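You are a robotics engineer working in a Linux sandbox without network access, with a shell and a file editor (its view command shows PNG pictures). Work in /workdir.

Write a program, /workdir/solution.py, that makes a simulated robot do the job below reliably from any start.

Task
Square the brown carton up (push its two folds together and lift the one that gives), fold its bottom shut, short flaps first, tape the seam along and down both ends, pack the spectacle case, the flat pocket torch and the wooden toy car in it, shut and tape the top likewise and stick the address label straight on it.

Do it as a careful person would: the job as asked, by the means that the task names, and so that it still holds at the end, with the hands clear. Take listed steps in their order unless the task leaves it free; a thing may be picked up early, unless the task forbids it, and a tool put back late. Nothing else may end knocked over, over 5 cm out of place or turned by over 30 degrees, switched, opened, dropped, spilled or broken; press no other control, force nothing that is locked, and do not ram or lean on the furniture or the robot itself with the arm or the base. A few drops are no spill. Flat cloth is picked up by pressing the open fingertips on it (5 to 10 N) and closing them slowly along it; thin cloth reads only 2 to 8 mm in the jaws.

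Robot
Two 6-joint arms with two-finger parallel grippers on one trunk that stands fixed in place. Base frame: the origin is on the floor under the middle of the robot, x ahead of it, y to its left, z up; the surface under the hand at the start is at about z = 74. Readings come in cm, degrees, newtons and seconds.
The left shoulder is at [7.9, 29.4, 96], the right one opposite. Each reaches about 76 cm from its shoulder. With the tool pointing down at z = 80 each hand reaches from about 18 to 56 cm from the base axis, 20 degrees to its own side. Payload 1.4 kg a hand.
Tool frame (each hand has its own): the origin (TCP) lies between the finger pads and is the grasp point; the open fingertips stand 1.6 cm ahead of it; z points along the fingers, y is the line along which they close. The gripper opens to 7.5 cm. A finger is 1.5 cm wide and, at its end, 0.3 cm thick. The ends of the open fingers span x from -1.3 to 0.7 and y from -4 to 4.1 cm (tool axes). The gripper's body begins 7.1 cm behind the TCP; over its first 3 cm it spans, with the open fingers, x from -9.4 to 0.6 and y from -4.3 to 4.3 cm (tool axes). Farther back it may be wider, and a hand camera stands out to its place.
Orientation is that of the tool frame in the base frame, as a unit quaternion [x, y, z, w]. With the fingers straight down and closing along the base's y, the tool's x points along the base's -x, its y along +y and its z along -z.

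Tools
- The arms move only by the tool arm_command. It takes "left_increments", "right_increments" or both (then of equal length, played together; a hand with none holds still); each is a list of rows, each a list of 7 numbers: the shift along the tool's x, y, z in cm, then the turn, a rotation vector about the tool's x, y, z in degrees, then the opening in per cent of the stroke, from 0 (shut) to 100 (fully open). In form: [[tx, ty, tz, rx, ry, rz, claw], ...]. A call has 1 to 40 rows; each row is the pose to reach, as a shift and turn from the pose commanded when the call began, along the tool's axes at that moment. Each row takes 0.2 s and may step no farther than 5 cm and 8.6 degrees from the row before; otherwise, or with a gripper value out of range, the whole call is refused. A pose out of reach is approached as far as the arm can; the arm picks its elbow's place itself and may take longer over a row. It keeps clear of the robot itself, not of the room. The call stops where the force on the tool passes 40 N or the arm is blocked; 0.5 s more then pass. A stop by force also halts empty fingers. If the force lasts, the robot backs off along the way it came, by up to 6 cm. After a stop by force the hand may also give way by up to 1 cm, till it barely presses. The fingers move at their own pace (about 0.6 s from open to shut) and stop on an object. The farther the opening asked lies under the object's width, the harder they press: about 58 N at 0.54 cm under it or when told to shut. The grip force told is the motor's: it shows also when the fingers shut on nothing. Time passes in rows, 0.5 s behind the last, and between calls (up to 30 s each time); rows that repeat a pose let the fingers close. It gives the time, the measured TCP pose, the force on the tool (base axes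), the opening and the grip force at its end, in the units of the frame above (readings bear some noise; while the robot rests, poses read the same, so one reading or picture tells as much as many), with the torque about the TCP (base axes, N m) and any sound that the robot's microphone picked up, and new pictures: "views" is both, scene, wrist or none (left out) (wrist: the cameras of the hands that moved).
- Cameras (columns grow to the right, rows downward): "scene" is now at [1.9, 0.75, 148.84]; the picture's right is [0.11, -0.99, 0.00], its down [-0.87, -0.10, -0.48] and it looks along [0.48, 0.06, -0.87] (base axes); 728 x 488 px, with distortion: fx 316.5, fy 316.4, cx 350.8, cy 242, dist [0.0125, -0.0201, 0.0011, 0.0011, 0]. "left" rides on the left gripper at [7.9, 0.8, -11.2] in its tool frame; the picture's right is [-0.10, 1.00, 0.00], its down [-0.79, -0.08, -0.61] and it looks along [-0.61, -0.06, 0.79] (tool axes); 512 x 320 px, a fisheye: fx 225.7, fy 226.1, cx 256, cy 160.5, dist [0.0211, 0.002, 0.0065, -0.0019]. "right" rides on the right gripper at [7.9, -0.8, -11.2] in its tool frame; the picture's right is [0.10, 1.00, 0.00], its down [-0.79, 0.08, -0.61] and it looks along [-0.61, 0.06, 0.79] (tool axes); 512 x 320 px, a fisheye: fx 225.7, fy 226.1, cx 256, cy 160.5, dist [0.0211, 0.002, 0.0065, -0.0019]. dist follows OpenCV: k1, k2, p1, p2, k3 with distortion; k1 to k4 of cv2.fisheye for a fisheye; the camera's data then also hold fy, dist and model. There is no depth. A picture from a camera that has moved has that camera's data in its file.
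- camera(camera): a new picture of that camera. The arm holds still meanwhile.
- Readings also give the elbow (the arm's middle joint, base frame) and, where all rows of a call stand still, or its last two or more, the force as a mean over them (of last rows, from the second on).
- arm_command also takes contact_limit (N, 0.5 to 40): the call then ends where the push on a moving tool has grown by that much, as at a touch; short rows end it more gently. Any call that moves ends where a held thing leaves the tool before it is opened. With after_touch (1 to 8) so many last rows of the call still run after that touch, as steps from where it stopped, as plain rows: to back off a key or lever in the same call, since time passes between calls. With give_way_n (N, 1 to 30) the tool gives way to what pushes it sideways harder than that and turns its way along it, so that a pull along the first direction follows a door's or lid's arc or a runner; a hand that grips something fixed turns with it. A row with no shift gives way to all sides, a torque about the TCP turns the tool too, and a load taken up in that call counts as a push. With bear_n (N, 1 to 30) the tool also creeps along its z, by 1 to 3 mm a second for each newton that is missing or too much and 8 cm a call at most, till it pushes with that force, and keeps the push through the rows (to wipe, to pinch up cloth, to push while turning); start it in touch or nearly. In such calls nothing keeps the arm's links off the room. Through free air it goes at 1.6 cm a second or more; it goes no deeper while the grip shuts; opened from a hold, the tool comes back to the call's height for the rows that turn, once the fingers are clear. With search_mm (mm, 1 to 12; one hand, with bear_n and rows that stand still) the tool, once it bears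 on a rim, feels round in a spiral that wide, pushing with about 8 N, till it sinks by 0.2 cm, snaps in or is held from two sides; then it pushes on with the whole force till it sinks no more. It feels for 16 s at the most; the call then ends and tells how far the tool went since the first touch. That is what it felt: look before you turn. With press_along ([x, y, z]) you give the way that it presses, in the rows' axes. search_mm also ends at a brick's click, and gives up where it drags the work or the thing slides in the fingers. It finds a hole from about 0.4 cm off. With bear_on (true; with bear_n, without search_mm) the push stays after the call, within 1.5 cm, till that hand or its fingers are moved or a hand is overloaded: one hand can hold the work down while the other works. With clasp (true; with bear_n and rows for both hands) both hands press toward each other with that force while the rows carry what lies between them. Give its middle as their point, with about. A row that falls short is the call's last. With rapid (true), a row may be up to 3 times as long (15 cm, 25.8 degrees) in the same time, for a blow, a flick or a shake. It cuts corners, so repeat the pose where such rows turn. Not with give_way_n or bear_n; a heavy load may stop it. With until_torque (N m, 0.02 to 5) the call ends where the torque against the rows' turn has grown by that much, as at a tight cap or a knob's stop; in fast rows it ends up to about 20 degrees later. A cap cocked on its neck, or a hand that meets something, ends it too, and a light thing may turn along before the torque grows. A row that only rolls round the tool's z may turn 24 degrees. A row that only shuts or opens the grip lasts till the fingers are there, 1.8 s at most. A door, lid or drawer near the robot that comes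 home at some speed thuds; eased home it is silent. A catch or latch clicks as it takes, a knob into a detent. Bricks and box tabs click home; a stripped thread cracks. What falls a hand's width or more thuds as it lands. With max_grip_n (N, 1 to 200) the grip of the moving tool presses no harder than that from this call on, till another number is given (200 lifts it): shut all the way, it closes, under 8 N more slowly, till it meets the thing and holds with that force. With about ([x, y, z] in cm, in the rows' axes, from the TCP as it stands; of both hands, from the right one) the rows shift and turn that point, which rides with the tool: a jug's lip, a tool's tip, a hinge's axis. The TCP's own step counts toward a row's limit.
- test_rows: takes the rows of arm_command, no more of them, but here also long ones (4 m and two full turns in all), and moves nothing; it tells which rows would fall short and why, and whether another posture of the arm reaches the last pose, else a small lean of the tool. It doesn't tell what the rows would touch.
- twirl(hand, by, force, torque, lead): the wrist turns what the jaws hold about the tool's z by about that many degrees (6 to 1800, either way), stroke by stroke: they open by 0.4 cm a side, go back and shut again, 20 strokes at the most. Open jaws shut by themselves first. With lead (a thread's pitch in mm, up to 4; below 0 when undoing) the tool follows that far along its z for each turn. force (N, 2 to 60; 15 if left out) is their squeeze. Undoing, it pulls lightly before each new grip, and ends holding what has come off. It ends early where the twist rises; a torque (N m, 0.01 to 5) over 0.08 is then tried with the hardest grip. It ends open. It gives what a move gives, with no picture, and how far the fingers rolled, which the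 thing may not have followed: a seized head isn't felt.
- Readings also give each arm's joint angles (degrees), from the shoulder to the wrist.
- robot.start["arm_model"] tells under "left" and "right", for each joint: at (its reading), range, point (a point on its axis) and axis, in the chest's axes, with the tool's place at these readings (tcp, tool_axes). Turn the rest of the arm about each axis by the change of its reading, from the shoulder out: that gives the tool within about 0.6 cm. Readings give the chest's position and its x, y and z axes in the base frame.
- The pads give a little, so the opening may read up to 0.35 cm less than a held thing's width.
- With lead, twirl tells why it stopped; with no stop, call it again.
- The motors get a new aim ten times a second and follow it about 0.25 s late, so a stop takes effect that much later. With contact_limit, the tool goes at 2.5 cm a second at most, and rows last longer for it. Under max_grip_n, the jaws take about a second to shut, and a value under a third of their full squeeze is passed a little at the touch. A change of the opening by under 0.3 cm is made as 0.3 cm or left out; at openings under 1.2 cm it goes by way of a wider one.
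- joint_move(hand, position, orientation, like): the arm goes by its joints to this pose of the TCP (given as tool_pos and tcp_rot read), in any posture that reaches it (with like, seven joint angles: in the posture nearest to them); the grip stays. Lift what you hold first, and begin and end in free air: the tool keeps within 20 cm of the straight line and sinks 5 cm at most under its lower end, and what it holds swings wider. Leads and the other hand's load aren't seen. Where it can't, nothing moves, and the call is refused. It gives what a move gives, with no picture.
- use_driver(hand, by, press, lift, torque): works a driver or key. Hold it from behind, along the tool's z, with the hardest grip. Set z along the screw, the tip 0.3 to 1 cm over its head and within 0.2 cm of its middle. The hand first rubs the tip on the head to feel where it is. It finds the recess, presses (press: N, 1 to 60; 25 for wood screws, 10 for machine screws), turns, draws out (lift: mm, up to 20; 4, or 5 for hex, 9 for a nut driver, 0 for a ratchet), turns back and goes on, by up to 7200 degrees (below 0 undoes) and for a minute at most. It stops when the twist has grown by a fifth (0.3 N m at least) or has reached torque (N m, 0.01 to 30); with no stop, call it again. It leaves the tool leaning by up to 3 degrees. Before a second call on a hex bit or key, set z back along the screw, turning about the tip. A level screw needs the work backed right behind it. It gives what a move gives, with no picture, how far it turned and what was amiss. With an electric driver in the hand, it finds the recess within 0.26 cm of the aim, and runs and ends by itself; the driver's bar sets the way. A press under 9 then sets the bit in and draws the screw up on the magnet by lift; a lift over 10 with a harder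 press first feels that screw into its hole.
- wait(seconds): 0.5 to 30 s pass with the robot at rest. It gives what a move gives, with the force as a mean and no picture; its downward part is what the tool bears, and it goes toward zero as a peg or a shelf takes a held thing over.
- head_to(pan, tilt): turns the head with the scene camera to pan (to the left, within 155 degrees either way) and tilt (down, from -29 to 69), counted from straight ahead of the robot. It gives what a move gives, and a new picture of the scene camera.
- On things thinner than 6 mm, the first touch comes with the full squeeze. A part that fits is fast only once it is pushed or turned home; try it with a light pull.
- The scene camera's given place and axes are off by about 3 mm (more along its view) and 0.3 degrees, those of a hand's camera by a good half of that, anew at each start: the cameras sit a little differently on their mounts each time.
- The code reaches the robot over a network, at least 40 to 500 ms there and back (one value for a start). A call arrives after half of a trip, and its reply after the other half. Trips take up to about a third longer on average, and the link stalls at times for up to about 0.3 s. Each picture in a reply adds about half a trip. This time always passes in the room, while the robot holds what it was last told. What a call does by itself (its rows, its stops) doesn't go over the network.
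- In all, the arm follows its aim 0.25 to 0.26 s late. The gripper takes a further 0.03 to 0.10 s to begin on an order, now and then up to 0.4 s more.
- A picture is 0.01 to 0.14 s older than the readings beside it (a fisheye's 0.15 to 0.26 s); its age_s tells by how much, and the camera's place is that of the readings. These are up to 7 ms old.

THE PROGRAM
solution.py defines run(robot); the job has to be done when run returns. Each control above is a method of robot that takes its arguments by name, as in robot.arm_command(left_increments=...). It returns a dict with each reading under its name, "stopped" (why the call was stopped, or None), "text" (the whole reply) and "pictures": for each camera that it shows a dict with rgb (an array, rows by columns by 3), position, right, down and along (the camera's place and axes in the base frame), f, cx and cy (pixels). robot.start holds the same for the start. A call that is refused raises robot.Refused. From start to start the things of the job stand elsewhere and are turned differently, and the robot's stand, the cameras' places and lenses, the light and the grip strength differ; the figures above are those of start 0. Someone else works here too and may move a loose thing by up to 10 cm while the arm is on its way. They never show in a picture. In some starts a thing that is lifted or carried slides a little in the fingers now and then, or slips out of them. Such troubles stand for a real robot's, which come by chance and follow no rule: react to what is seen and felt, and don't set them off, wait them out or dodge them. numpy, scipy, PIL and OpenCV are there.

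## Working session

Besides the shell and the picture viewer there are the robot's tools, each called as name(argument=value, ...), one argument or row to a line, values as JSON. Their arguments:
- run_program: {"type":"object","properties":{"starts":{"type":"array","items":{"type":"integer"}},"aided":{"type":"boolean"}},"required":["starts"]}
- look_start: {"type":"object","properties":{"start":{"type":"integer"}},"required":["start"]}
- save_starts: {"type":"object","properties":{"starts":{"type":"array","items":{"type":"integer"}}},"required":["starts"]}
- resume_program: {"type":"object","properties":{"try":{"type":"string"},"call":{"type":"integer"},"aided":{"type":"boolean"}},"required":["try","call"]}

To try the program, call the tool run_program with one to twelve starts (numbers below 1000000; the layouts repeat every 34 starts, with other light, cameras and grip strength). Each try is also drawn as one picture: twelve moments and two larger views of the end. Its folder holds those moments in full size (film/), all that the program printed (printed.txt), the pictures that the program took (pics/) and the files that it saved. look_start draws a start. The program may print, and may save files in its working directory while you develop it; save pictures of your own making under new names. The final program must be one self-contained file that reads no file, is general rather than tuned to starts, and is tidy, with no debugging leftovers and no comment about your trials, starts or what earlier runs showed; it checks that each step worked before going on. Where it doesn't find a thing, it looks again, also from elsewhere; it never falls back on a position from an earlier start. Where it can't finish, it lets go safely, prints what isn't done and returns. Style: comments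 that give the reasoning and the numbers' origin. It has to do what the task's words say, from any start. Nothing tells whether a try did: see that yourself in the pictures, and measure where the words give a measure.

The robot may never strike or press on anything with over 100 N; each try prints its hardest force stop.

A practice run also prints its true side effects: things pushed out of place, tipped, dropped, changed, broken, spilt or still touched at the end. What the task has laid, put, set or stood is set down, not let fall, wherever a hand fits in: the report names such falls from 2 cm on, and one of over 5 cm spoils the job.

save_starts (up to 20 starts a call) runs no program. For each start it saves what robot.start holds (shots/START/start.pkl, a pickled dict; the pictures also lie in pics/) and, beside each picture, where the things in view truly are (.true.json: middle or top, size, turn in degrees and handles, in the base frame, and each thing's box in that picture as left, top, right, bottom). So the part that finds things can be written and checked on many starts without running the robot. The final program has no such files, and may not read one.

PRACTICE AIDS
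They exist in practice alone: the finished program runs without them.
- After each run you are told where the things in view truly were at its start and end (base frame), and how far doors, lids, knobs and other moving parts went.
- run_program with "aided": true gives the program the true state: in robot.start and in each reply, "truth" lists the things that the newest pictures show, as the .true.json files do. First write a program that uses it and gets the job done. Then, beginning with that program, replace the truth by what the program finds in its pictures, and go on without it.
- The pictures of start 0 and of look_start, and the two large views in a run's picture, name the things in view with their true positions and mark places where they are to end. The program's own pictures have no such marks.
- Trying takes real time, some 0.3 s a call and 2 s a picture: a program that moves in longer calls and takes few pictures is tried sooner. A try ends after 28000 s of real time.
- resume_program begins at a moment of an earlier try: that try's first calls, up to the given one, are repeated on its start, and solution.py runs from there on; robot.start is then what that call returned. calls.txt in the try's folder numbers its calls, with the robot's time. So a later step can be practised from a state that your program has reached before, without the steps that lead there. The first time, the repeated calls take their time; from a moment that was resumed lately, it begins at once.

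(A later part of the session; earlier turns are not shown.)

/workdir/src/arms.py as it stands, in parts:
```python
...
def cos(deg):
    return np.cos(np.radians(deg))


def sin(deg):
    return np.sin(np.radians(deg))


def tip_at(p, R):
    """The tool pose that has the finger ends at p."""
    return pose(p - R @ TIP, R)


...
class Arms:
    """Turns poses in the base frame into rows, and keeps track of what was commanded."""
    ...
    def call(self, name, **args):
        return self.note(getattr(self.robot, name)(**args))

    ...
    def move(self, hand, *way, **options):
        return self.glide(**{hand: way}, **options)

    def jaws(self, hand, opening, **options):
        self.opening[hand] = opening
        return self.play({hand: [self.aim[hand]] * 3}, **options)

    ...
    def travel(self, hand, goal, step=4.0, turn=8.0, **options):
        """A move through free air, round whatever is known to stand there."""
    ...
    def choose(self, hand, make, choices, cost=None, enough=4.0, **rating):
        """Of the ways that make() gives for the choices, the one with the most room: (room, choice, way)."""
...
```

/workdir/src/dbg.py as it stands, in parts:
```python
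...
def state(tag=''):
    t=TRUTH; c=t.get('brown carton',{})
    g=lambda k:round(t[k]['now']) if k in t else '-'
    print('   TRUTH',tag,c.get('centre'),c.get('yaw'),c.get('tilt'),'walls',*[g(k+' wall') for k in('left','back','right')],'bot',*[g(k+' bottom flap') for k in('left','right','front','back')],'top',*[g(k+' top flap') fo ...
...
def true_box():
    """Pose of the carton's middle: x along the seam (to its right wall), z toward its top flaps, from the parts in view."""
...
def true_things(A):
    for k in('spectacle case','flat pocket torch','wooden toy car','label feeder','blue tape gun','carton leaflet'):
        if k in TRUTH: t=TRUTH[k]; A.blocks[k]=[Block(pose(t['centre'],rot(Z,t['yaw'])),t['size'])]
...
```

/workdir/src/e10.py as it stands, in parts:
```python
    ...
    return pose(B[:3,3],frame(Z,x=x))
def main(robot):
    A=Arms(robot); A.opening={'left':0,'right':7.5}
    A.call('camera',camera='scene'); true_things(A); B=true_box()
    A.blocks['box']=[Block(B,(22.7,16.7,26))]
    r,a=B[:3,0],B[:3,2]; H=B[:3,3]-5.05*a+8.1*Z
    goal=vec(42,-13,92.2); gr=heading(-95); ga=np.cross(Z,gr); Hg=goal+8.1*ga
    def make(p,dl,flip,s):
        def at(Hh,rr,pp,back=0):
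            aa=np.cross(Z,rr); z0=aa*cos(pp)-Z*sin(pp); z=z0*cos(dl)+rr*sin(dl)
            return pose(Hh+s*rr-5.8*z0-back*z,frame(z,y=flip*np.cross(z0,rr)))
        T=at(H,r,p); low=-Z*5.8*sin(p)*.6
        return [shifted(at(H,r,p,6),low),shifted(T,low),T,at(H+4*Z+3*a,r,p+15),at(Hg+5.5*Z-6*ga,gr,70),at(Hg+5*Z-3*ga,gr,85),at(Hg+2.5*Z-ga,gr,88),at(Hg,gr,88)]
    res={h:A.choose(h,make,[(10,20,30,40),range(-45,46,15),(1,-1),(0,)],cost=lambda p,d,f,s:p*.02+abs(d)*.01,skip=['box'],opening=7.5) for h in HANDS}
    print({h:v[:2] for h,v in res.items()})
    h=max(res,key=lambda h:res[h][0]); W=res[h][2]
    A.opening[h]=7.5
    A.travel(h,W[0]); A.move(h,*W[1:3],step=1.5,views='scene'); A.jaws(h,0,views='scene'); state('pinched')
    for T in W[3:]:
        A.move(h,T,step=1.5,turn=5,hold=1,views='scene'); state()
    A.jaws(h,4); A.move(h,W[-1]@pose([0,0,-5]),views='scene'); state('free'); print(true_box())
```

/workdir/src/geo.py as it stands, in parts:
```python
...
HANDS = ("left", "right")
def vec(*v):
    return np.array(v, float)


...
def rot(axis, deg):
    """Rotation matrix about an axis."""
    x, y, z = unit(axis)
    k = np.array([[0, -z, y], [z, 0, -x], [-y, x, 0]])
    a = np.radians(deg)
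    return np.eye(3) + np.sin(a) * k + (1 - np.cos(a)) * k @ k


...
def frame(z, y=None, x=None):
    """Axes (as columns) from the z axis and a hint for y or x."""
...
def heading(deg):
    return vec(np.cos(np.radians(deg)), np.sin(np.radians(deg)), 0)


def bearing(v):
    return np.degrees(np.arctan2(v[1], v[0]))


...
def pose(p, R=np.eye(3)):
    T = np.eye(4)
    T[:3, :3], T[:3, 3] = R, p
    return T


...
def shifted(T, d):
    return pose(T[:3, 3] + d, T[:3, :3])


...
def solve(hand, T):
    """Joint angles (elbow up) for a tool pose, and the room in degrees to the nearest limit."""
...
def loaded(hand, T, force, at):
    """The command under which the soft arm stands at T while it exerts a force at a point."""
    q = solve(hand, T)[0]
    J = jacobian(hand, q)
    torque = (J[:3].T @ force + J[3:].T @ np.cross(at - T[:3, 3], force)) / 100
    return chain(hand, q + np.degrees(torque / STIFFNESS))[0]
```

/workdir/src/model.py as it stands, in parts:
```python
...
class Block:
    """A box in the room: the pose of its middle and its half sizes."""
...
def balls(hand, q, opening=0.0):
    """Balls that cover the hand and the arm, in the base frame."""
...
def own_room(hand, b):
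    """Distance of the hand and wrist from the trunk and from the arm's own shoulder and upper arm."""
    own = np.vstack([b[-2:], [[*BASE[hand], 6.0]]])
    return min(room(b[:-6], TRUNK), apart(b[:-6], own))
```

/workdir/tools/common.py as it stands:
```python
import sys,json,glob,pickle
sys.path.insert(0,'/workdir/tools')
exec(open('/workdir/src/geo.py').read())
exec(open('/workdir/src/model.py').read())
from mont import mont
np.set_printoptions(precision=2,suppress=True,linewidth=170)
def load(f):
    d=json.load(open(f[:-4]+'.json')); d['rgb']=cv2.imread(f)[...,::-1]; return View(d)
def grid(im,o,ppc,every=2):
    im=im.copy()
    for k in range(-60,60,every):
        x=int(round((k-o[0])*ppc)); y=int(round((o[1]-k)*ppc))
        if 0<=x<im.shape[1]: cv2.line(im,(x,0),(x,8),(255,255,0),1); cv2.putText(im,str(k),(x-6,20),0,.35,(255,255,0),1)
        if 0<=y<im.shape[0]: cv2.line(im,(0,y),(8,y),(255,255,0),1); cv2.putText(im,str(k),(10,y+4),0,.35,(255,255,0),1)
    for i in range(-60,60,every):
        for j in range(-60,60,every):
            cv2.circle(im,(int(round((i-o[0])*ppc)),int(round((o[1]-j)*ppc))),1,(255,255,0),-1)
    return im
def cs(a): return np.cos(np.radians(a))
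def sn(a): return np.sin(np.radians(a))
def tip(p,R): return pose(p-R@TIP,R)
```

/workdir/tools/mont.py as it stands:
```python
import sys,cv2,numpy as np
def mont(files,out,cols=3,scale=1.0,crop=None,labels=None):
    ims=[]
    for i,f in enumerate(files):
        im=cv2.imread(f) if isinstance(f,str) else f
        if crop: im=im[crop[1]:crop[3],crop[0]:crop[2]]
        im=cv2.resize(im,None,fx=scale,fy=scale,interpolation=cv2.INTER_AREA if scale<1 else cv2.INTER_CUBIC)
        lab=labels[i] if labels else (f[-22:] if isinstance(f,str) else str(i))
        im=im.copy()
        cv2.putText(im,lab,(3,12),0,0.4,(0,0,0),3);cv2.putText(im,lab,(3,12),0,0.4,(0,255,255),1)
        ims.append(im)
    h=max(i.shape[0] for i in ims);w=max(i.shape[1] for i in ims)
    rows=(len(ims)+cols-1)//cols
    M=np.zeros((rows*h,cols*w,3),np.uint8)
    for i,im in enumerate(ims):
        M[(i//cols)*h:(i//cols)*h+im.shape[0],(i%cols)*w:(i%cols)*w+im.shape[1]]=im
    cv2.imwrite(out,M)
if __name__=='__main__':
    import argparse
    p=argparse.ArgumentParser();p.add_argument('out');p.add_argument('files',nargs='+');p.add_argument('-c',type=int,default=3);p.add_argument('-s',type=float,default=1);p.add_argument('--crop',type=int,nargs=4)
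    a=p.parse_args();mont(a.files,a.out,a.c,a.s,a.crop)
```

View /workdir/view/m.png

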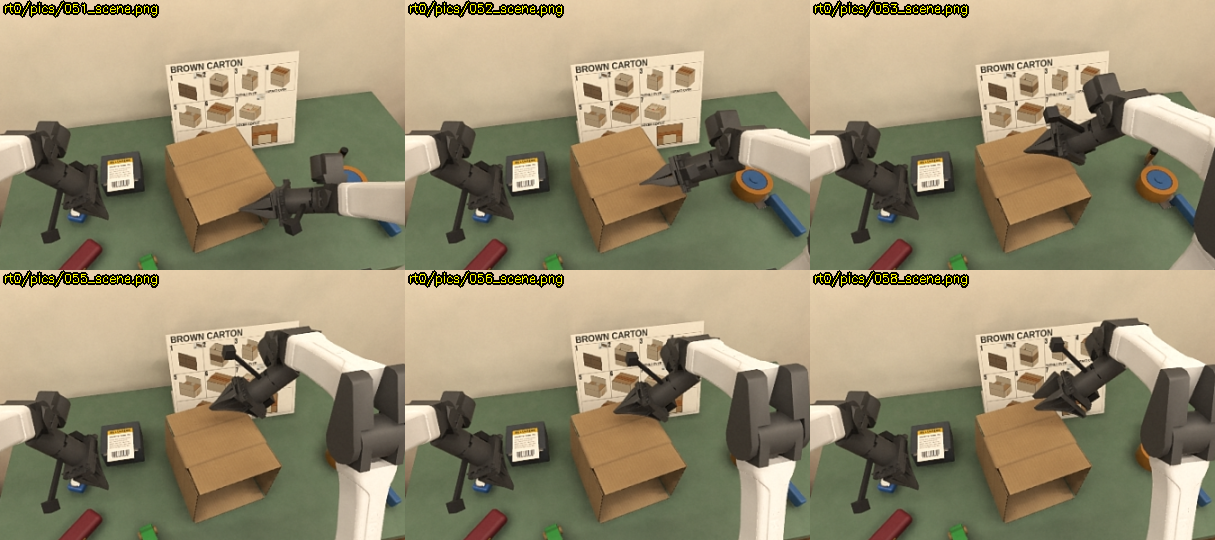

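```bash
cd /workdir; cat >> tools/common.py <<'E'
exec(open('/workdir/src/arms.py').read())
import itertools
class Fake(Arms):
    def __init__(s):
        s.opening={h:0 for h in HANDS}; s.load={h:np.zeros((0,4)) for h in HANDS}; s.blocks={}; s.random=np.random.default_rng(0)
E
cat > tools/standreach.py <<'E'
from common import *
A=Fake()
def sc(h,c,yaw,goal,gy):
    r=heading(yaw); a=np.cross(Z,r); H=vec(*c,90.5)-5.05*a
    gr=heading(gy); ga=np.cross(Z,gr); Hg=vec(*goal,92.2)+8.1*ga
    def make(p,dl,flip):
        def at(Hh,rr,pp,back=0):
            aa=np.cross(Z,rr); z0=aa*cos(pp)-Z*sin(pp); z=z0*cos(dl)+rr*sin(dl)
            return pose(Hh-5.8*z0-back*z,frame(z,y=flip*np.cross(z0,rr)))
        return [at(H,r,p,5),at(H,r,p),at(Hg+5*Z-3*ga,gr,80),at(Hg,gr,88)]
    s=A.choose(h,make,[(12,),range(-45,46,15),(1,-1)],opening=7.5,enough=6)
    return '%4.1f/%3d/%2d'%(s[0],s[1][1],s[1][2])
for c in [(40,-14),(46,-14),(52,-14),(40,-24),(46,-24),(52,-24)]:
    print(c,'R',[sc('right',c,y,(c[0]-4,c[1]),y) for y in(-110,-90,-70,-50)],'L',[sc('left',c,y,(c[0]-4,c[1]),y) for y in(-130,-110,-90)])
E
./py tools/standreach.py
```

```text
(40, -14) R [' 1.3/-15/ 1', ' 0.6/  0/ 1', ' 1.2/-45/-1', ' 0.1/ 45/ 1'] L ['-8.1/ 45/ 1', '-0.8/ 45/ 1', '-0.0/ 45/-1']
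(46, -14) R [' 2.0/-30/ 1', '-0.4/-45/-1', '-1.8/-15/-1', ' 0.4/ 45/ 1'] L ['-13.1/ 45/ 1', '-5.8/ 45/ 1', '-2.7/ 30/ 1']
(52, -14) R [' 0.7/-45/ 1', ' 0.8/-45/-1', '-5.1/-15/-1', ' 0.2/ 45/ 1'] L ['-18.2/ 45/ 1', '-10.9/ 45/ 1', '-3.5/ 45/ 1']
(40, -24) R [' 1.1/  0/ 1', '-0.3/ 30/ 1', ' 0.0/-30/-1', ' 1.1/  0/-1'] L ['-13.8/ 45/ 1', '-6.3/ 45/ 1', '-5.0/ 30/ 1']
(46, -24) R [' 0.8/-15/ 1', ' 0.9/-45/-1', ' 1.2/ 45/ 1', ' 1.6/ 15/-1'] L ['-18.4/ 45/ 1', '-10.8/ 45/ 1', '-4.6/ 45/ 1']
(52, -24) R ['-0.2/-30/ 1', '-2.8/-30/ 1', '-1.7/ 45/ 1', ' 0.9/ 30/-1'] L ['-23.2/ 45/ 1', '-15.6/ 45/ 1', '-8.3/ 45/ 1']
```

```bash
cd /workdir; cat > tools/standreach.py <<'E'
from common import *
A=Fake()
def sc(h,c,yaw,goal,gy,v=False):
    r=heading(yaw); a=np.cross(Z,r); H=vec(*c,90.5)-5.05*a
    gr=heading(gy); ga=np.cross(Z,gr); Hg=vec(*goal,92.2)+8.1*ga
    def make(p,dl,flip):
        def at(Hh,rr,pp,back=0):
            aa=np.cross(Z,rr); z0=aa*cos(pp)-Z*sin(pp); z=z0*cos(dl)+rr*sin(dl)
            return pose(Hh-5.8*z0-back*z,frame(z,y=flip*np.cross(z0,rr)))
        return [at(H,r,p,5),at(H,r,p),at((H+Hg)/2+6*Z,heading((yaw+gy)/2),60),at(Hg+5*Z-3*ga,gr,100),at(Hg,gr,92)]
    s=A.choose(h,make,[(12,),range(-45,46,15),(1,-1)],opening=7.5,enough=6)
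    if v:
        for T in s[2]: q,m=solve(h,T); print(T[:3,3].round(),q.round(),round(m),round(own_room(h,balls(h,q,7.5)),1))
    return '%4.1f/%3d/%2d'%(s[0],s[1][1],s[1][2])
for h,gy in(('right',-40),('right',-220),('left',-40)):
  print(h,gy)
  for c in [(40,-14),(46,-14),(52,-14),(40,-24),(46,-24),(52,-24)]:
    print(c,[sc(h,c,y,(46,c[1]+2),gy) for y in(-110,-90,-70)])
sc('right',(46,-14),-90,(46,-12),-40,True)
sc('right',(46,-14),-90,(46,-12),-220,True)
E
./py tools/standreach.py
```

```text
right -40
(40, -14) ['-5.2/ 15/ 1', '-3.9/ 45/-1', '-2.5/ 45/ 1']
(46, -14) ['-5.2/ 15/ 1', '-3.9/ 45/-1', '-2.5/ 45/ 1']
(52, -14) ['-5.2/ 15/ 1', '-3.2/ 45/ 1', '-2.5/ 45/ 1']
(40, -24) ['-2.5/ 30/ 1', ' 0.3/ 30/ 1', '-2.4/ 45/ 1']
(46, -24) ['-1.7/ 30/ 1', ' 1.3/ 45/ 1', ' 1.3/ 45/ 1']
(52, -24) [' 0.3/ 30/ 1', ' 1.3/ 45/ 1', ' 1.3/ 45/ 1']
right -220
(40, -14) [' 1.0/-30/ 1', '-1.4/-15/ 1', '-5.0/ 15/ 1']
(46, -14) [' 2.0/-30/ 1', '-0.7/-15/ 1', '-2.5/-45/ 1']
(52, -14) [' 3.3/-30/ 1', ' 1.2/-15/ 1', ' 0.8/-30/ 1']
(40, -24) ['-0.9/  0/ 1', '-3.1/ 15/ 1', '-1.9/-45/ 1']
(46, -24) [' 0.8/-15/ 1', '-3.4/-45/ 1', '-3.7/-45/-1']
(52, -24) [' 2.1/-15/ 1', ' 0.5/-45/ 1', ' 0.2/-15/ 1']
left -40
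(40, -14) [' 1.7/ 45/-1', '-0.0/ 45/-1', ' 0.7/ 45/-1']
(46, -14) [' 1.7/ 45/-1', ' 1.7/ 45/-1', ' 1.7/ 45/-1']
(52, -14) [' 1.7/ 45/-1', ' 1.7/ 45/-1', ' 1.7/ 45/-1']
(40, -24) ['-3.9/ 45/-1', '-3.9/ 45/-1', '-3.9/ 45/-1']
(46, -24) ['-3.9/ 45/-1', '-3.9/ 45/-1', '-3.9/ 45/-1']
(52, -24) ['-3.9/ 45/-1', '-3.9/ 45/-1', '-4.6/ 45/-1']
[ 32. -10.  92.] [  68.   41.   17.  101.  -65. -117.] -13 2.6
[ 35. -14.  92.] [  59.   37.   24.   89.  -73. -128.] -10 4.2
[ 43. -11. 102.] [ 41.  15.  -4.  65. -51. 112.] 6 19.4
[ 50.  -7. 103.] [ 38.  58. -76. 105. -46.  73.] -19 18.1
[51. -6. 98.] [ 38.  62. -76.  94. -44.  73.] -6 21.7
[ 31. -15.  93.] [ 62.  -1.  86. -69. -46. -75.] -1 -0.7
[ 35. -14.  92.] [ 52.  13.  79. -77. -36. -78.] 6 2.6
[ 40. -13. 102.] [ 39.  24. -20.  77. -32.   7.] 11 11.1
[ 42. -17. 103.] [ 18.  16. -15.  73.  -7.  58.] 15 19.6
[ 41. -18.  98.] [ 18.  17.  -6.  69. -12.  57.] 19 19.5
```

```bash
cd /workdir; python3 - <<'E'
s=open('src/e10.py').read()
i=s.index('def main')
open('src/x.py','w').write(s[:i])
E
cat >> src/x.py <<'E'
def aimed(p,tilt,az,roll):
    """finger ends at p; the hand leans by tilt toward the bearing az"""
    o=heading(az)*sin(tilt)+Z*cos(tilt)
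    return tip_at(p,frame(-o,x=heading(az+roll)+1e-3*Z) if tilt<1 else frame(-o,x=heading(az))@rot(Z,roll))
E
cat src/x.py - > src/e10.py <<'E'
def main(robot):
    A=Arms(robot); A.opening={'left':0,'right':7.5}
    A.call('camera',camera='scene'); true_things(A); B=true_box()
    A.blocks['box']=[Block(B,(22.7,16.7,26))]
    r,a=B[:3,0],B[:3,2]; H=B[:3,3]-5.05*a+8.1*Z
    goal=vec(42,-13,92.2)
    def make(p,dl,flip,gy):
        gr=heading(gy); ga=np.cross(Z,gr); Hg=goal+8.1*ga
        def at(Hh,rr,pp,back=0):
            aa=np.cross(Z,rr); z0=aa*cos(pp)-Z*sin(pp); z=z0*cos(dl)+rr*sin(dl)
            return pose(Hh-5.8*z0-back*z,frame(z,y=flip*np.cross(z0,rr)))
        T=at(H,r,p); low=-Z*8*sin(p)*.85+a*0; mid=heading((bearing(r)+gy)/2)
        return [shifted(at(H,r,p,5),low),shifted(at(H,r,p,-.5),low),T,at(H+5*Z+3*a,r,p+15),at(Hg+6*Z-5*ga,mid,72),at(Hg+5*Z-3*ga,gr,90),at(Hg+2.5*Z-ga,gr,92),at(Hg,gr,90)]
    h='right'
    res=A.choose(h,make,[(20,30,40),range(-30,31,15),(1,-1),(-100,-115,-130)],cost=lambda p,d,f,s:p*.02+abs(d)*.01,skip=['box'],opening=7.5); print(res[:2]); W=res[2]
    pin=B[:3,3]-9*r+8.35*Z
    res=A.choose('left',lambda t,az,ro:[aimed(pin+4*Z,t,az,ro),aimed(pin,t,az,ro)],[(30,45),range(60,151,30),range(0,360,45)],skip=['box'],extra=A.blocks['box']); print(res[:2]); P=res[2]
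    A.travel('left',P[0]); A.move('left',P[1],loaded('left',P[1],-4*Z,pin),step=1)
    A.travel(h,W[0]); A.move(h,*W[1:3],step=1.5,views='scene'); A.jaws(h,0,views='scene'); state('pinched')
    A.move('left',shifted(P[0],-2*r+Z),shifted(P[0],-16*r+4*Z))
    for T in W[3:]:
        A.move(h,T,step=1.5,turn=5,hold=1,views='scene'); state()
    A.jaws(h,4); A.move(h,W[-1]@pose([0,0,-5]),views='scene'); state('free'); print(true_box())
E
./build e10; tail -1 runs/018_start0/calls.txt
```

```text
45 77.7 s arm_command
```

resume_program(
  try="018_start0",
  call=45,
  aided=true,
)

```text
start 0: the program ran to its end; ended at 108 s after 14 calls; force stops 0; side effects: none; picture: runs/019_start0/film.png
truly, at the start (base frame, cm): brown carton middle [37.0, -12.0, 74.2], turned -90.0 degrees; spectacle case middle [32.8, 26.2, 75.7], turned -44.0 degrees; brown carton inside top [32.5, -12.0, 82.3], turned -90.0 degrees; flat pocket torch middle [51.1, 25.9, 75.5], turned 157.0 degrees; wooden toy car middle [27.4, 6.9, 75.9], turned -165.0 degrees; address label middle [56.5, 13.0, 81.5], turned -90.0 degrees; brown carton left bottom flap middle [28.3, -9.0, 74.8], turned to 0.0 degrees (shut 90.0, open 0.0); brown carton front bottom flap middle [27.9, -12.0, 74.2], turned to 0.0 degrees (shut 90.0, open 0.0); brown carton left wall middle [37.0, -9.0, 74.8], turned to 2.0 degrees (shut 90.0, open 0.0); brown carton back bottom flap middle [27.9, -28.0, 75.1], turned to 0.0 degrees (shut 90.0, open 0.0); label feeder middle [59.1, 13.0, 77.7], turned -90.0 degrees; brown carton left top flap middle [45.7, -9.0, 74.8], turned to 0.0 degrees (shut 90.0, open 0.0); brown carton back wall middle [37.0, -28.0, 75.1], turned to 178.0 degrees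 (shut 90.0, open 0.0); brown carton front top flap middle [46.1, -12.0, 74.2], turned to 0.0 degrees (shut 90.0, open 0.0); brown carton back top flap middle [46.1, -28.0, 75.1], turned to 0.0 degrees (shut 90.0, open 0.0)
truly, at the end (base frame, cm): brown carton middle [41.1, -1.1, 87.1], turned -127.0 degrees; spectacle case middle [32.8, 26.2, 75.7], turned -44.0 degrees; brown carton inside top [47.6, -6.0, 91.6], turned -127.0 degrees; flat pocket torch middle [51.1, 25.9, 75.5], turned 157.0 degrees; wooden toy car middle [27.4, 6.9, 75.9], turned -165.0 degrees; address label middle [56.5, 13.0, 81.5], turned -90.0 degrees; brown carton back bottom flap middle [49.6, -16.0, 96.2], turned to -13.4 degrees (shut 90.0, open 0.0); brown carton right bottom flap middle [38.1, -17.2, 95.9], turned to -0.7 degrees (shut 90.0, open 0.0); brown carton front bottom flap middle [41.1, -1.1, 96.3], turned to 0.3 degrees (shut 90.0, open 0.0); brown carton back wall middle [48.8, -15.5, 87.1], turned to 115.3 degrees (shut 90.0, open 0.0); brown carton left bottom flap middle [51.7, 0.6, 95.9], turned to -0.0 degrees (shut 90.0, open 0.0); brown carton right wall middle [38.2, -17.2, 87.1], turned to 64.7 degrees (shut 90.0, open 0.0); brown carton left wall middle [51.7, 0.6, 87.1], turned to 64.7 degrees (shut 90.0, open 0.0); brown carton back top flap middle [48.8, -15.4, 78.0], turned to 0.4 degrees (shut 90.0, open 0.0); brown carton right top flap middle [38.2, -17.1, 78.4], turned to 0.0 degrees (shut 90.0, open 0.0); brown carton front top flap middle [41.2, -1.1, 78.0], turned to 1.5 degrees (shut 90.0, open 0.0)
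truly, parts that move: brown carton left bottom flap turns from 90 (shut) to 0 (open) degrees: 0 at the start, 0 to 0 on the way, -0 at the end; brown carton front bottom flap turns from 90 (shut) to 0 (open) degrees: 0 at the start, 0 to 0.3 on the way, 0.3 at the end; brown carton left wall turns from 90 (shut) to 0 (open) degrees: 2 at the start, 2 to 90.2 on the way, 64.7 at the end; brown carton back bottom flap turns from 90 (shut) to 0 (open) degrees: 0 at the start, -37.2 to 1.6 on the way, -13.4 at the end; brown carton left top flap turns from 90 (shut) to 0 (open) degrees: 0 at the start, -2.4 to 1.3 on the way, -2.4 at the end; brown carton back wall turns from 90 (shut) to 0 (open) degrees: 178 at the start, 89.8 to 178 on the way, 115.3 at the end; brown carton front top flap turns from 90 (shut) to 0 (open) degrees: 0 at the start, 0 to 7.8 on the way, 1.5 at the end; brown carton back top flap turns from 90 (shut) to 0 (open) degrees: 0 at the start, 0 to 0.5 on the way, 0.4 at the end
```

```bash
cd /workdir; ./show; d=$(./last); ./py tools/mont.py view/m.png $(ls $d/pics/*scene.png | tail -8 | sed '1d;7d') -c 3 -s 0.8 --crop 130 40 580 340
```

```text
   true_box misfit 0.6 10
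(np.float64(1.8091046920430327), (40, -30, 1, -115))
(4.0, (30, 90, 45))
#2 t82 l [44.6 -4.3 96.3] e [0.  0.  0.1] 1 F [-3.  2. -1.] w 0.0  
#3 t84 l [44.6 -4.5 92.4] e [ 0.6 -0.8  1. ] 3 F [-0. -1.  6.] w 0.0  
#4 t91 r [ 34.  -19.2  92.7] e [ 0.1 -0.2  0.1] 0 F [0. 0. 1.] w 7.5  
#5 t93 r [ 36.9 -16.2  94.3] e [ 0.1 -0.2  0.1] 1 F [-0.  0. -0.] w 7.5  
#6 t95 r [ 37.8 -16.   95.7] e [ 1.1 -0.1  1.5] 5 F [ 1. -1.  4.] w 0.28  
   TRUTH pinched [47.4, -8.1, 74.4] -82.0 3 walls 57 123 57 bot 0 -1 0 -37 top 0 0 3 0
#7 t97 l [ 41.7  11.4 100.6] e [ 0.2 -0.  -0. ] 0 F [ 3. -2.  1.] w 0.0  
#8 t99 r [ 41.4 -15.  101.1] e [0.7 0.1 0.8] 4 F [-1.  0. -0.] w 0.28  
   TRUTH  [44.6, -7.7, 78.2] -82.0 20 walls 57 123 57 bot 0 -1 0 -37 top 0 0 - 0
#9 t101 r [ 43.6 -13.7 104.5] e [0.6 0.4 0.8] 3 F [-2. -1. -2.] w 0.25  
   TRUTH  [41.7, -5.3, 83.3] -99.0 45 walls 49 131 49 bot 0 -1 0 -30 top 0 0 - 0
#10 t103 r [ 47.8 -14.8 104. ] e [1.1 0.4 1. ] 4 F [-2. -2.  3.] w 0.25  
   TRUTH  [43.2, -3.0, 86.2] -117.0 69 walls 48 132 48 bot 0 -1 0 -22 top -2 0 - 0
#11 t104 r [ 49.7 -15.4 101.6] e [1.1 0.7 1.1] 4 F [-1. -1.  2.] w 0.25  
   TRUTH  [43.9, -1.7, 87.0] -118.0 84 walls 46 134 46 bot 0 -1 0 -10 top - 0 8 0
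#12 t106 r [ 50.1 -15.6 100.2] e [0.7 0.8 2.2] 5 F [-1. -0. 22.] w 0.25  
   TRUTH  [43.8, -1.5, 87.1] -118.0 90 walls 45 135 45 bot 0 -1 0 -4 top - 0 4 0
#13 t107 r [ 49.5 -16.3  98.5] e [0.2 0.1 0.5] 1 F [0. 0. 1.] w 3.97  
#14 t108 r [ 48.4 -18.7 102.5] e [ 0.1 -0.   0.1] 0 F [-1. -0. -1.] w 3.97  
   TRUTH free [41.1, -1.1, 87.1] -127.0 90 walls 65 115 65 bot 0 -1 0 -13 top - 0 2 0
   true_box misfit 1.8 11
[[-0.73 -0.68  0.01 45.07]
 [-0.68  0.73 -0.01 -8.41]
 [-0.   -0.02 -1.   87.13]
 [ 0.    0.    0.    1.  ]]
```

View /workdir/view/m.png

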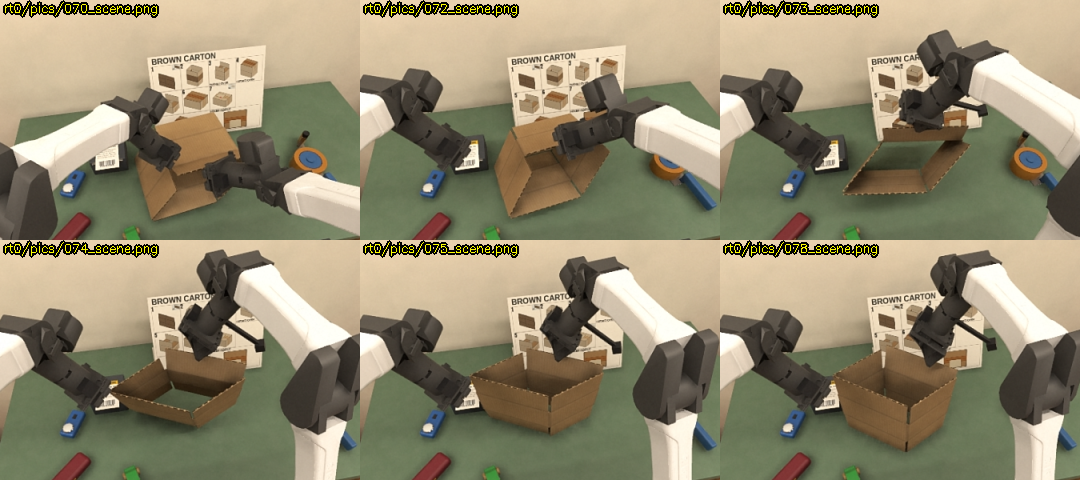

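```bash
cd /workdir; ls; ls src tools; wc -l src/*.py
```

```text
__pycache__
build
last
pics
py
runs
shots
show
solution.py
src
start0
tools
view
src:
arms.py
base0.py
dbg.py
dev.py
e1.py
e10.py
e2.py
e3.py
e4.py
e5.py
e6.py
e7.py
e8.py
e9.py
geo.py
model.py
x.py

tools:
both.py
common.py
gunreach.py
mont.py
standreach.py
summ.py
turnreach.py
  202 src/arms.py
   38 src/base0.py
   53 src/dbg.py
  135 src/dev.py
   22 src/e1.py
   39 src/e10.py
   12 src/e2.py
   29 src/e3.py
   20 src/e4.py
   26 src/e5.py
   29 src/e6.py
   17 src/e7.py
   21 src/e8.py
   30 src/e9.py
  217 src/geo.py
   57 src/model.py
   16 src/x.py
  963 total
```

```bash
cd /workdir; cat src/geo.py src/model.py
```

```text
import itertools

import numpy as np
import cv2
from scipy.spatial.transform import Rotation as Rot

X, Y, Z = np.eye(3)
HANDS = ("left", "right")


def vec(*v):
    return np.array(v, float)


def unit(v):
    v = np.asarray(v, float)
    return v / np.linalg.norm(v)


def rot(axis, deg):
    """Rotation matrix about an axis."""
    x, y, z = unit(axis)
    k = np.array([[0, -z, y], [z, 0, -x], [-y, x, 0]])
    a = np.radians(deg)
    return np.eye(3) + np.sin(a) * k + (1 - np.cos(a)) * k @ k


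def rotvec(R):
    return Rot.from_matrix(R).as_rotvec(degrees=True)


def from_rotvec(v):
    return Rot.from_rotvec(np.array(v, float), degrees=True).as_matrix()


def frame(z, y=None, x=None):
    """Axes (as columns) from the z axis and a hint for y or x."""
    z = unit(z)
    if y is not None:
        y = unit(y - z * np.dot(y, z))
        return np.column_stack([np.cross(y, z), y, z])
    x = unit(x - z * np.dot(x, z))
    return np.column_stack([x, np.cross(z, x), z])


def heading(deg):
    return vec(np.cos(np.radians(deg)), np.sin(np.radians(deg)), 0)


def bearing(v):
    return np.degrees(np.arctan2(v[1], v[0]))


def wrap(deg, period=360):
    return (deg + period / 2) % period - period / 2


def pose(p, R=np.eye(3)):
    T = np.eye(4)
    T[:3, :3], T[:3, 3] = R, p
    return T


def inv(T):
    return pose(-T[:3, :3].T @ T[:3, 3], T[:3, :3].T)


def apply(T, pts):
    return np.asarray(pts, float) @ T[:3, :3].T + T[:3, 3]


def shifted(T, d):
    return pose(T[:3, 3] + d, T[:3, :3])


def turned(T, axis, deg, about):
    """The pose T after a turn about an axis through a point."""
    R = rot(axis, deg)
    return pose(about + R @ (T[:3, 3] - about), R @ T[:3, :3])


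def gap(A, B):
    """Distance (cm) and angle (degrees) between two poses."""
    c = (np.trace(A[:3, :3].T @ B[:3, :3]) - 1) / 2
    return np.linalg.norm(A[:3, 3] - B[:3, 3]), np.degrees(np.arccos(np.clip(c, -1, 1)))


def blend(A, B, t):
    turn = from_rotvec(rotvec(A[:3, :3].T @ B[:3, :3]) * t)
    return pose(A[:3, 3] * (1 - t) + B[:3, 3] * t, A[:3, :3] @ turn)


DOWN = frame(-Z, y=Y)

# ---------------------------------------------------------------- kinematics
# Link lengths from arm_model. The angles here are the same for both arms: yaw, shoulder,
# elbow, wrist pitch, wrist yaw, roll; all zero is upper arm upright and tool straight ahead.
BASE = {"left": vec(6, 30, 96), "right": vec(6, -30, 96)}
UPPER, FORE, WRIST, TOOL = vec(0, 0, 26.4), vec(24.5, 0, 6), vec(7.4, 0, 0), vec(16.63, 0, -4.4)
TOOL_AXES = frame(X, y=Y)
Q_LO, Q_HI = vec(-148, -88, -88, -88, -88, -118), vec(148, 118, 85, 88, 88, 118)


def angles_of(hand, reading):
    a, side = reading, (1 if hand == "right" else -1)
    return vec(side * a[0], a[1], a[3] - 90, a[4], -side * (a[5] - 90), side * a[6])


def chain(hand, q):
    """Tool pose and the places of shoulder, elbow, wrist pitch and wrist yaw joints."""
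    R = rot(Z, q[0])
    pts = [BASE[hand] + R @ vec(2, 0, 0)]
    for a, link in zip(q[1:4], (UPPER, FORE, WRIST)):
        R = R @ rot(Y, a)
        pts.append(pts[-1] + R @ link)
    R = R @ rot(Z, q[4]) @ rot(X, q[5])
    return pose(pts[-1] + R @ TOOL, R @ TOOL_AXES), np.array(pts)


def solve(hand, T):
    """Joint angles (elbow up) for a tool pose, and the room in degrees to the nearest limit."""
    R = T[:3, :3] @ TOOL_AXES.T
    w = T[:3, 3] - R @ TOOL - BASE[hand]
    yaw = bearing(w)
    M = rot(Z, -yaw) @ R
    pitch = np.degrees(np.arctan2(-M[2, 0], M[0, 0]))
    swing = np.degrees(np.arcsin(np.clip(M[1, 0], -1, 1)))
    roll = np.degrees(np.arctan2(-M[1, 2], M[1, 1]))
    r = np.hypot(w[0], w[1]) - 2 - WRIST[0] * np.cos(np.radians(pitch))
    h = w[2] + WRIST[0] * np.sin(np.radians(pitch))
    a, b, d = UPPER[2], np.linalg.norm(FORE), np.hypot(r, h)
    bend = np.degrees(np.arccos(np.clip((d * d - a * a - b * b) / (2 * a * b), -1, 1)))
    lead = np.degrees(np.arccos(np.clip((d * d + a * a - b * b) / (2 * a * d), -1, 1)))
    shoulder = np.degrees(np.arctan2(r, h)) - lead
    elbow = bend - np.degrees(np.arctan2(FORE[0], FORE[2]))
    q = vec(yaw, shoulder, elbow, wrap(pitch - shoulder - elbow), swing, roll)
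    # A nearly straight elbow counts as a limit too: 1 cm of reach is worth 5 degrees.
    return q, min((q - Q_LO).min(), (Q_HI - q).min(), 5 * (a + b - 0.3 - d))


# ---------------------------------------------------------------- cameras
class View:
    """One picture with its camera model."""

    def __init__(self, pic):
        self.rgb = np.ascontiguousarray(pic["rgb"])
        self.T = pose(pic["position"], np.column_stack([pic["right"], pic["down"], pic["along"]]))
        u, _, vt = np.linalg.svd(self.T[:3, :3])
        self.T[:3, :3] = u @ vt
        self.K = np.array([[pic["f"], 0, pic["cx"]], [0, pic.get("fy", pic["f"]), pic["cy"]], [0, 0, 1.0]])
        self.dist = np.array(pic.get("dist", np.zeros(5)), float)
        self.fisheye = pic.get("model") == "fisheye"

    def project(self, pts):
        c = apply(inv(self.T), pts)
        x, y, z = c[..., 0], c[..., 1], c[..., 2]
        k = self.dist
        if self.fisheye:
            r = np.hypot(x, y) + 1e-9
            t = np.arctan2(r, z)
            s = t * (1 + k[0] * t**2 + k[1] * t**4 + k[2] * t**6 + k[3] * t**8) / r
            u, v = x * s, y * s
        else:
            z = np.maximum(z, 1e-3)
            x, y = np.clip(x / z, -1.6, 1.6), np.clip(y / z, -1.6, 1.6)
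            r2 = x * x + y * y
            s = 1 + k[0] * r2 + k[1] * r2**2 + k[4] * r2**3
            u = x * s + 2 * k[2] * x * y + k[3] * (r2 + 2 * x * x)
            v = y * s + k[2] * (r2 + 2 * y * y) + 2 * k[3] * x * y
        return np.stack([u * self.K[0, 0] + self.K[0, 2], v * self.K[1, 1] + self.K[1, 2]], -1)

    def rays(self, px):
        px = np.asarray(px, float).reshape(-1, 1, 2)
        if self.fisheye:
            n = (px[:, 0] - self.K[:2, 2]) / np.diag(self.K)[:2]
            s = np.linalg.norm(n, axis=1) + 1e-9
            t, k = s.copy(), self.dist
            for _ in range(6):
                t = s / (1 + k[0] * t**2 + k[1] * t**4 + k[2] * t**6 + k[3] * t**8)
            d = np.column_stack([n * (np.sin(t) / s)[:, None], np.cos(t)])
        else:
            n = cv2.undistortPoints(px, self.K, self.dist)[:, 0]
            d = np.column_stack([n, np.ones(len(n))])
            d /= np.linalg.norm(d, axis=1)[:, None]
        return d @ self.T[:3, :3].T

    def on_plane(self, px, point, normal=Z):
        d, o = self.rays(px), self.T[:3, 3]
        return o + d * (np.dot(point - o, normal) / (d @ normal))[:, None]

    def warp(self, origin, du, dv, size, image=None):
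        """Square-on picture of a plane: pixel (i, j) shows origin + i * du + j * dv."""
        i, j = np.meshgrid(np.arange(size[0]), np.arange(size[1]))
        px = self.project(origin + i[..., None] * du + j[..., None] * dv).astype(np.float32)
        return cv2.remap(self.rgb if image is None else image, px[..., 0], px[..., 1], cv2.INTER_LINEAR)


def jacobian(hand, q):
    """Rows: TCP shift (cm) and turn (rad) for a radian of each joint."""
    T, pts = chain(hand, q)
    R = rot(Z, q[0])
    side = R @ Y
    axes = [Z, side, side, side, R @ rot(Y, q[1] + q[2] + q[3]) @ Z, T[:3, 2]]
    points = [BASE[hand], *pts, pts[3]]
    return np.array([[*np.cross(a, T[:3, 3] - p), *a] for a, p in zip(axes, points)]).T


# Stiffness of the joints (N m / rad), fitted to the lag and the force read while pressing.
STIFFNESS = vec(300, 280, 200, 15, 14, 10.3)


def loaded(hand, T, force, at):
    """The command under which the soft arm stands at T while it exerts a force at a point."""
    q = solve(hand, T)[0]
    J = jacobian(hand, q)
    torque = (J[:3].T @ force + J[3:].T @ np.cross(at - T[:3, 3], force)) / 100
    return chain(hand, q + np.degrees(torque / STIFFNESS))[0]


# ---------------------------------------------------------------- shapes
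TABLE = 74.0
TIP = vec(-0.3, 0, 1.6)  # middle of the finger ends in the tool frame


class Block:
    """A box in the room: the pose of its middle and its half sizes."""

    def __init__(self, T, size):
        self.T, self.half = T, np.asarray(size, float) / 2

    def distance(self, pts):
        d = np.abs((pts - self.T[:3, 3]) @ self.T[:3, :3]) - self.half
        return np.linalg.norm(np.maximum(d, 0), axis=-1) + np.minimum(d.max(-1), 0)


def standing(xy, yaw, size):
    return Block(pose([xy[0], xy[1], TABLE + size[2] / 2], rot(Z, yaw)), size)


# The plate that carries the arms and the mast of the head, measured in the scene picture.
TRUNK = [Block(pose([3.5, 0, 87]), (22, 86, 5)), Block(pose([-3, 0, 120]), (8, 8, 62))]

# Balls (x, y, z, radius) that cover a finger, with y counted from its pad, and the rest of a hand.
FINGER = np.array([[0.3, 0.15, 1.35, 0.25], [-1, 0.15, 1.35, 0.25], [0.1, 0.5, -1.5, 0.5], [-3.1, 0.5, -1.5, 0.5],
                   [-0.3, 1.0, -4.8, 1.0], [-4.4, 1.0, -4.8, 1.0], [-8.4, 1.0, -5.2, 1.0]])
PALM = np.array([[x, y, -8.3, 1.4] for x in (-0.6, -4.4, -8.2) for y in (-3.1, 0, 3.1)]
                + [[-4.4, 0, -12.5, 3.6], [-4.4, 0, -16.6, 4.0], [3, 0, -11.8, 1.0], [8.2, 0, -11.8, 2.4]])


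def balls(hand, q, opening=0.0):
    """Balls that cover the hand and the arm, in the base frame."""
    T, joints = chain(hand, q)
    finger = FINGER + vec(0, opening / 2, 0, 0)
    local = np.vstack([finger, finger * vec(1, -1, 1, 1), PALM])
    shoulder, elbow, wrist = joints[:3]
    arm = [[*wrist, 4.5], [*elbow, 5.5]] + [[*(elbow + (wrist - elbow) * t), 4.5] for t in (0.25, 0.5, 0.75)]
    arm += [[*(shoulder + (elbow - shoulder) * t), 4.0] for t in (0.5, 0.75)]
    return np.vstack([np.column_stack([apply(T, local[:, :3]), local[:, 3]]), arm])


def room(b, blocks):
    """Least distance between balls and blocks."""
    return min([(k.distance(b[:, :3]) - b[:, 3]).min() for k in blocks], default=99.0)


def apart(a, b):
    """Least distance between two sets of balls."""
    return (np.linalg.norm(a[:, None, :3] - b[None, :, :3], axis=-1) - a[:, None, 3] - b[None, :, 3]).min()


def own_room(hand, b):
    """Distance of the hand and wrist from the trunk and from the arm's own shoulder and upper arm."""
    own = np.vstack([b[-2:], [[*BASE[hand], 6.0]]])
    return min(room(b[:-6], TRUNK), apart(b[:-6], own))
```

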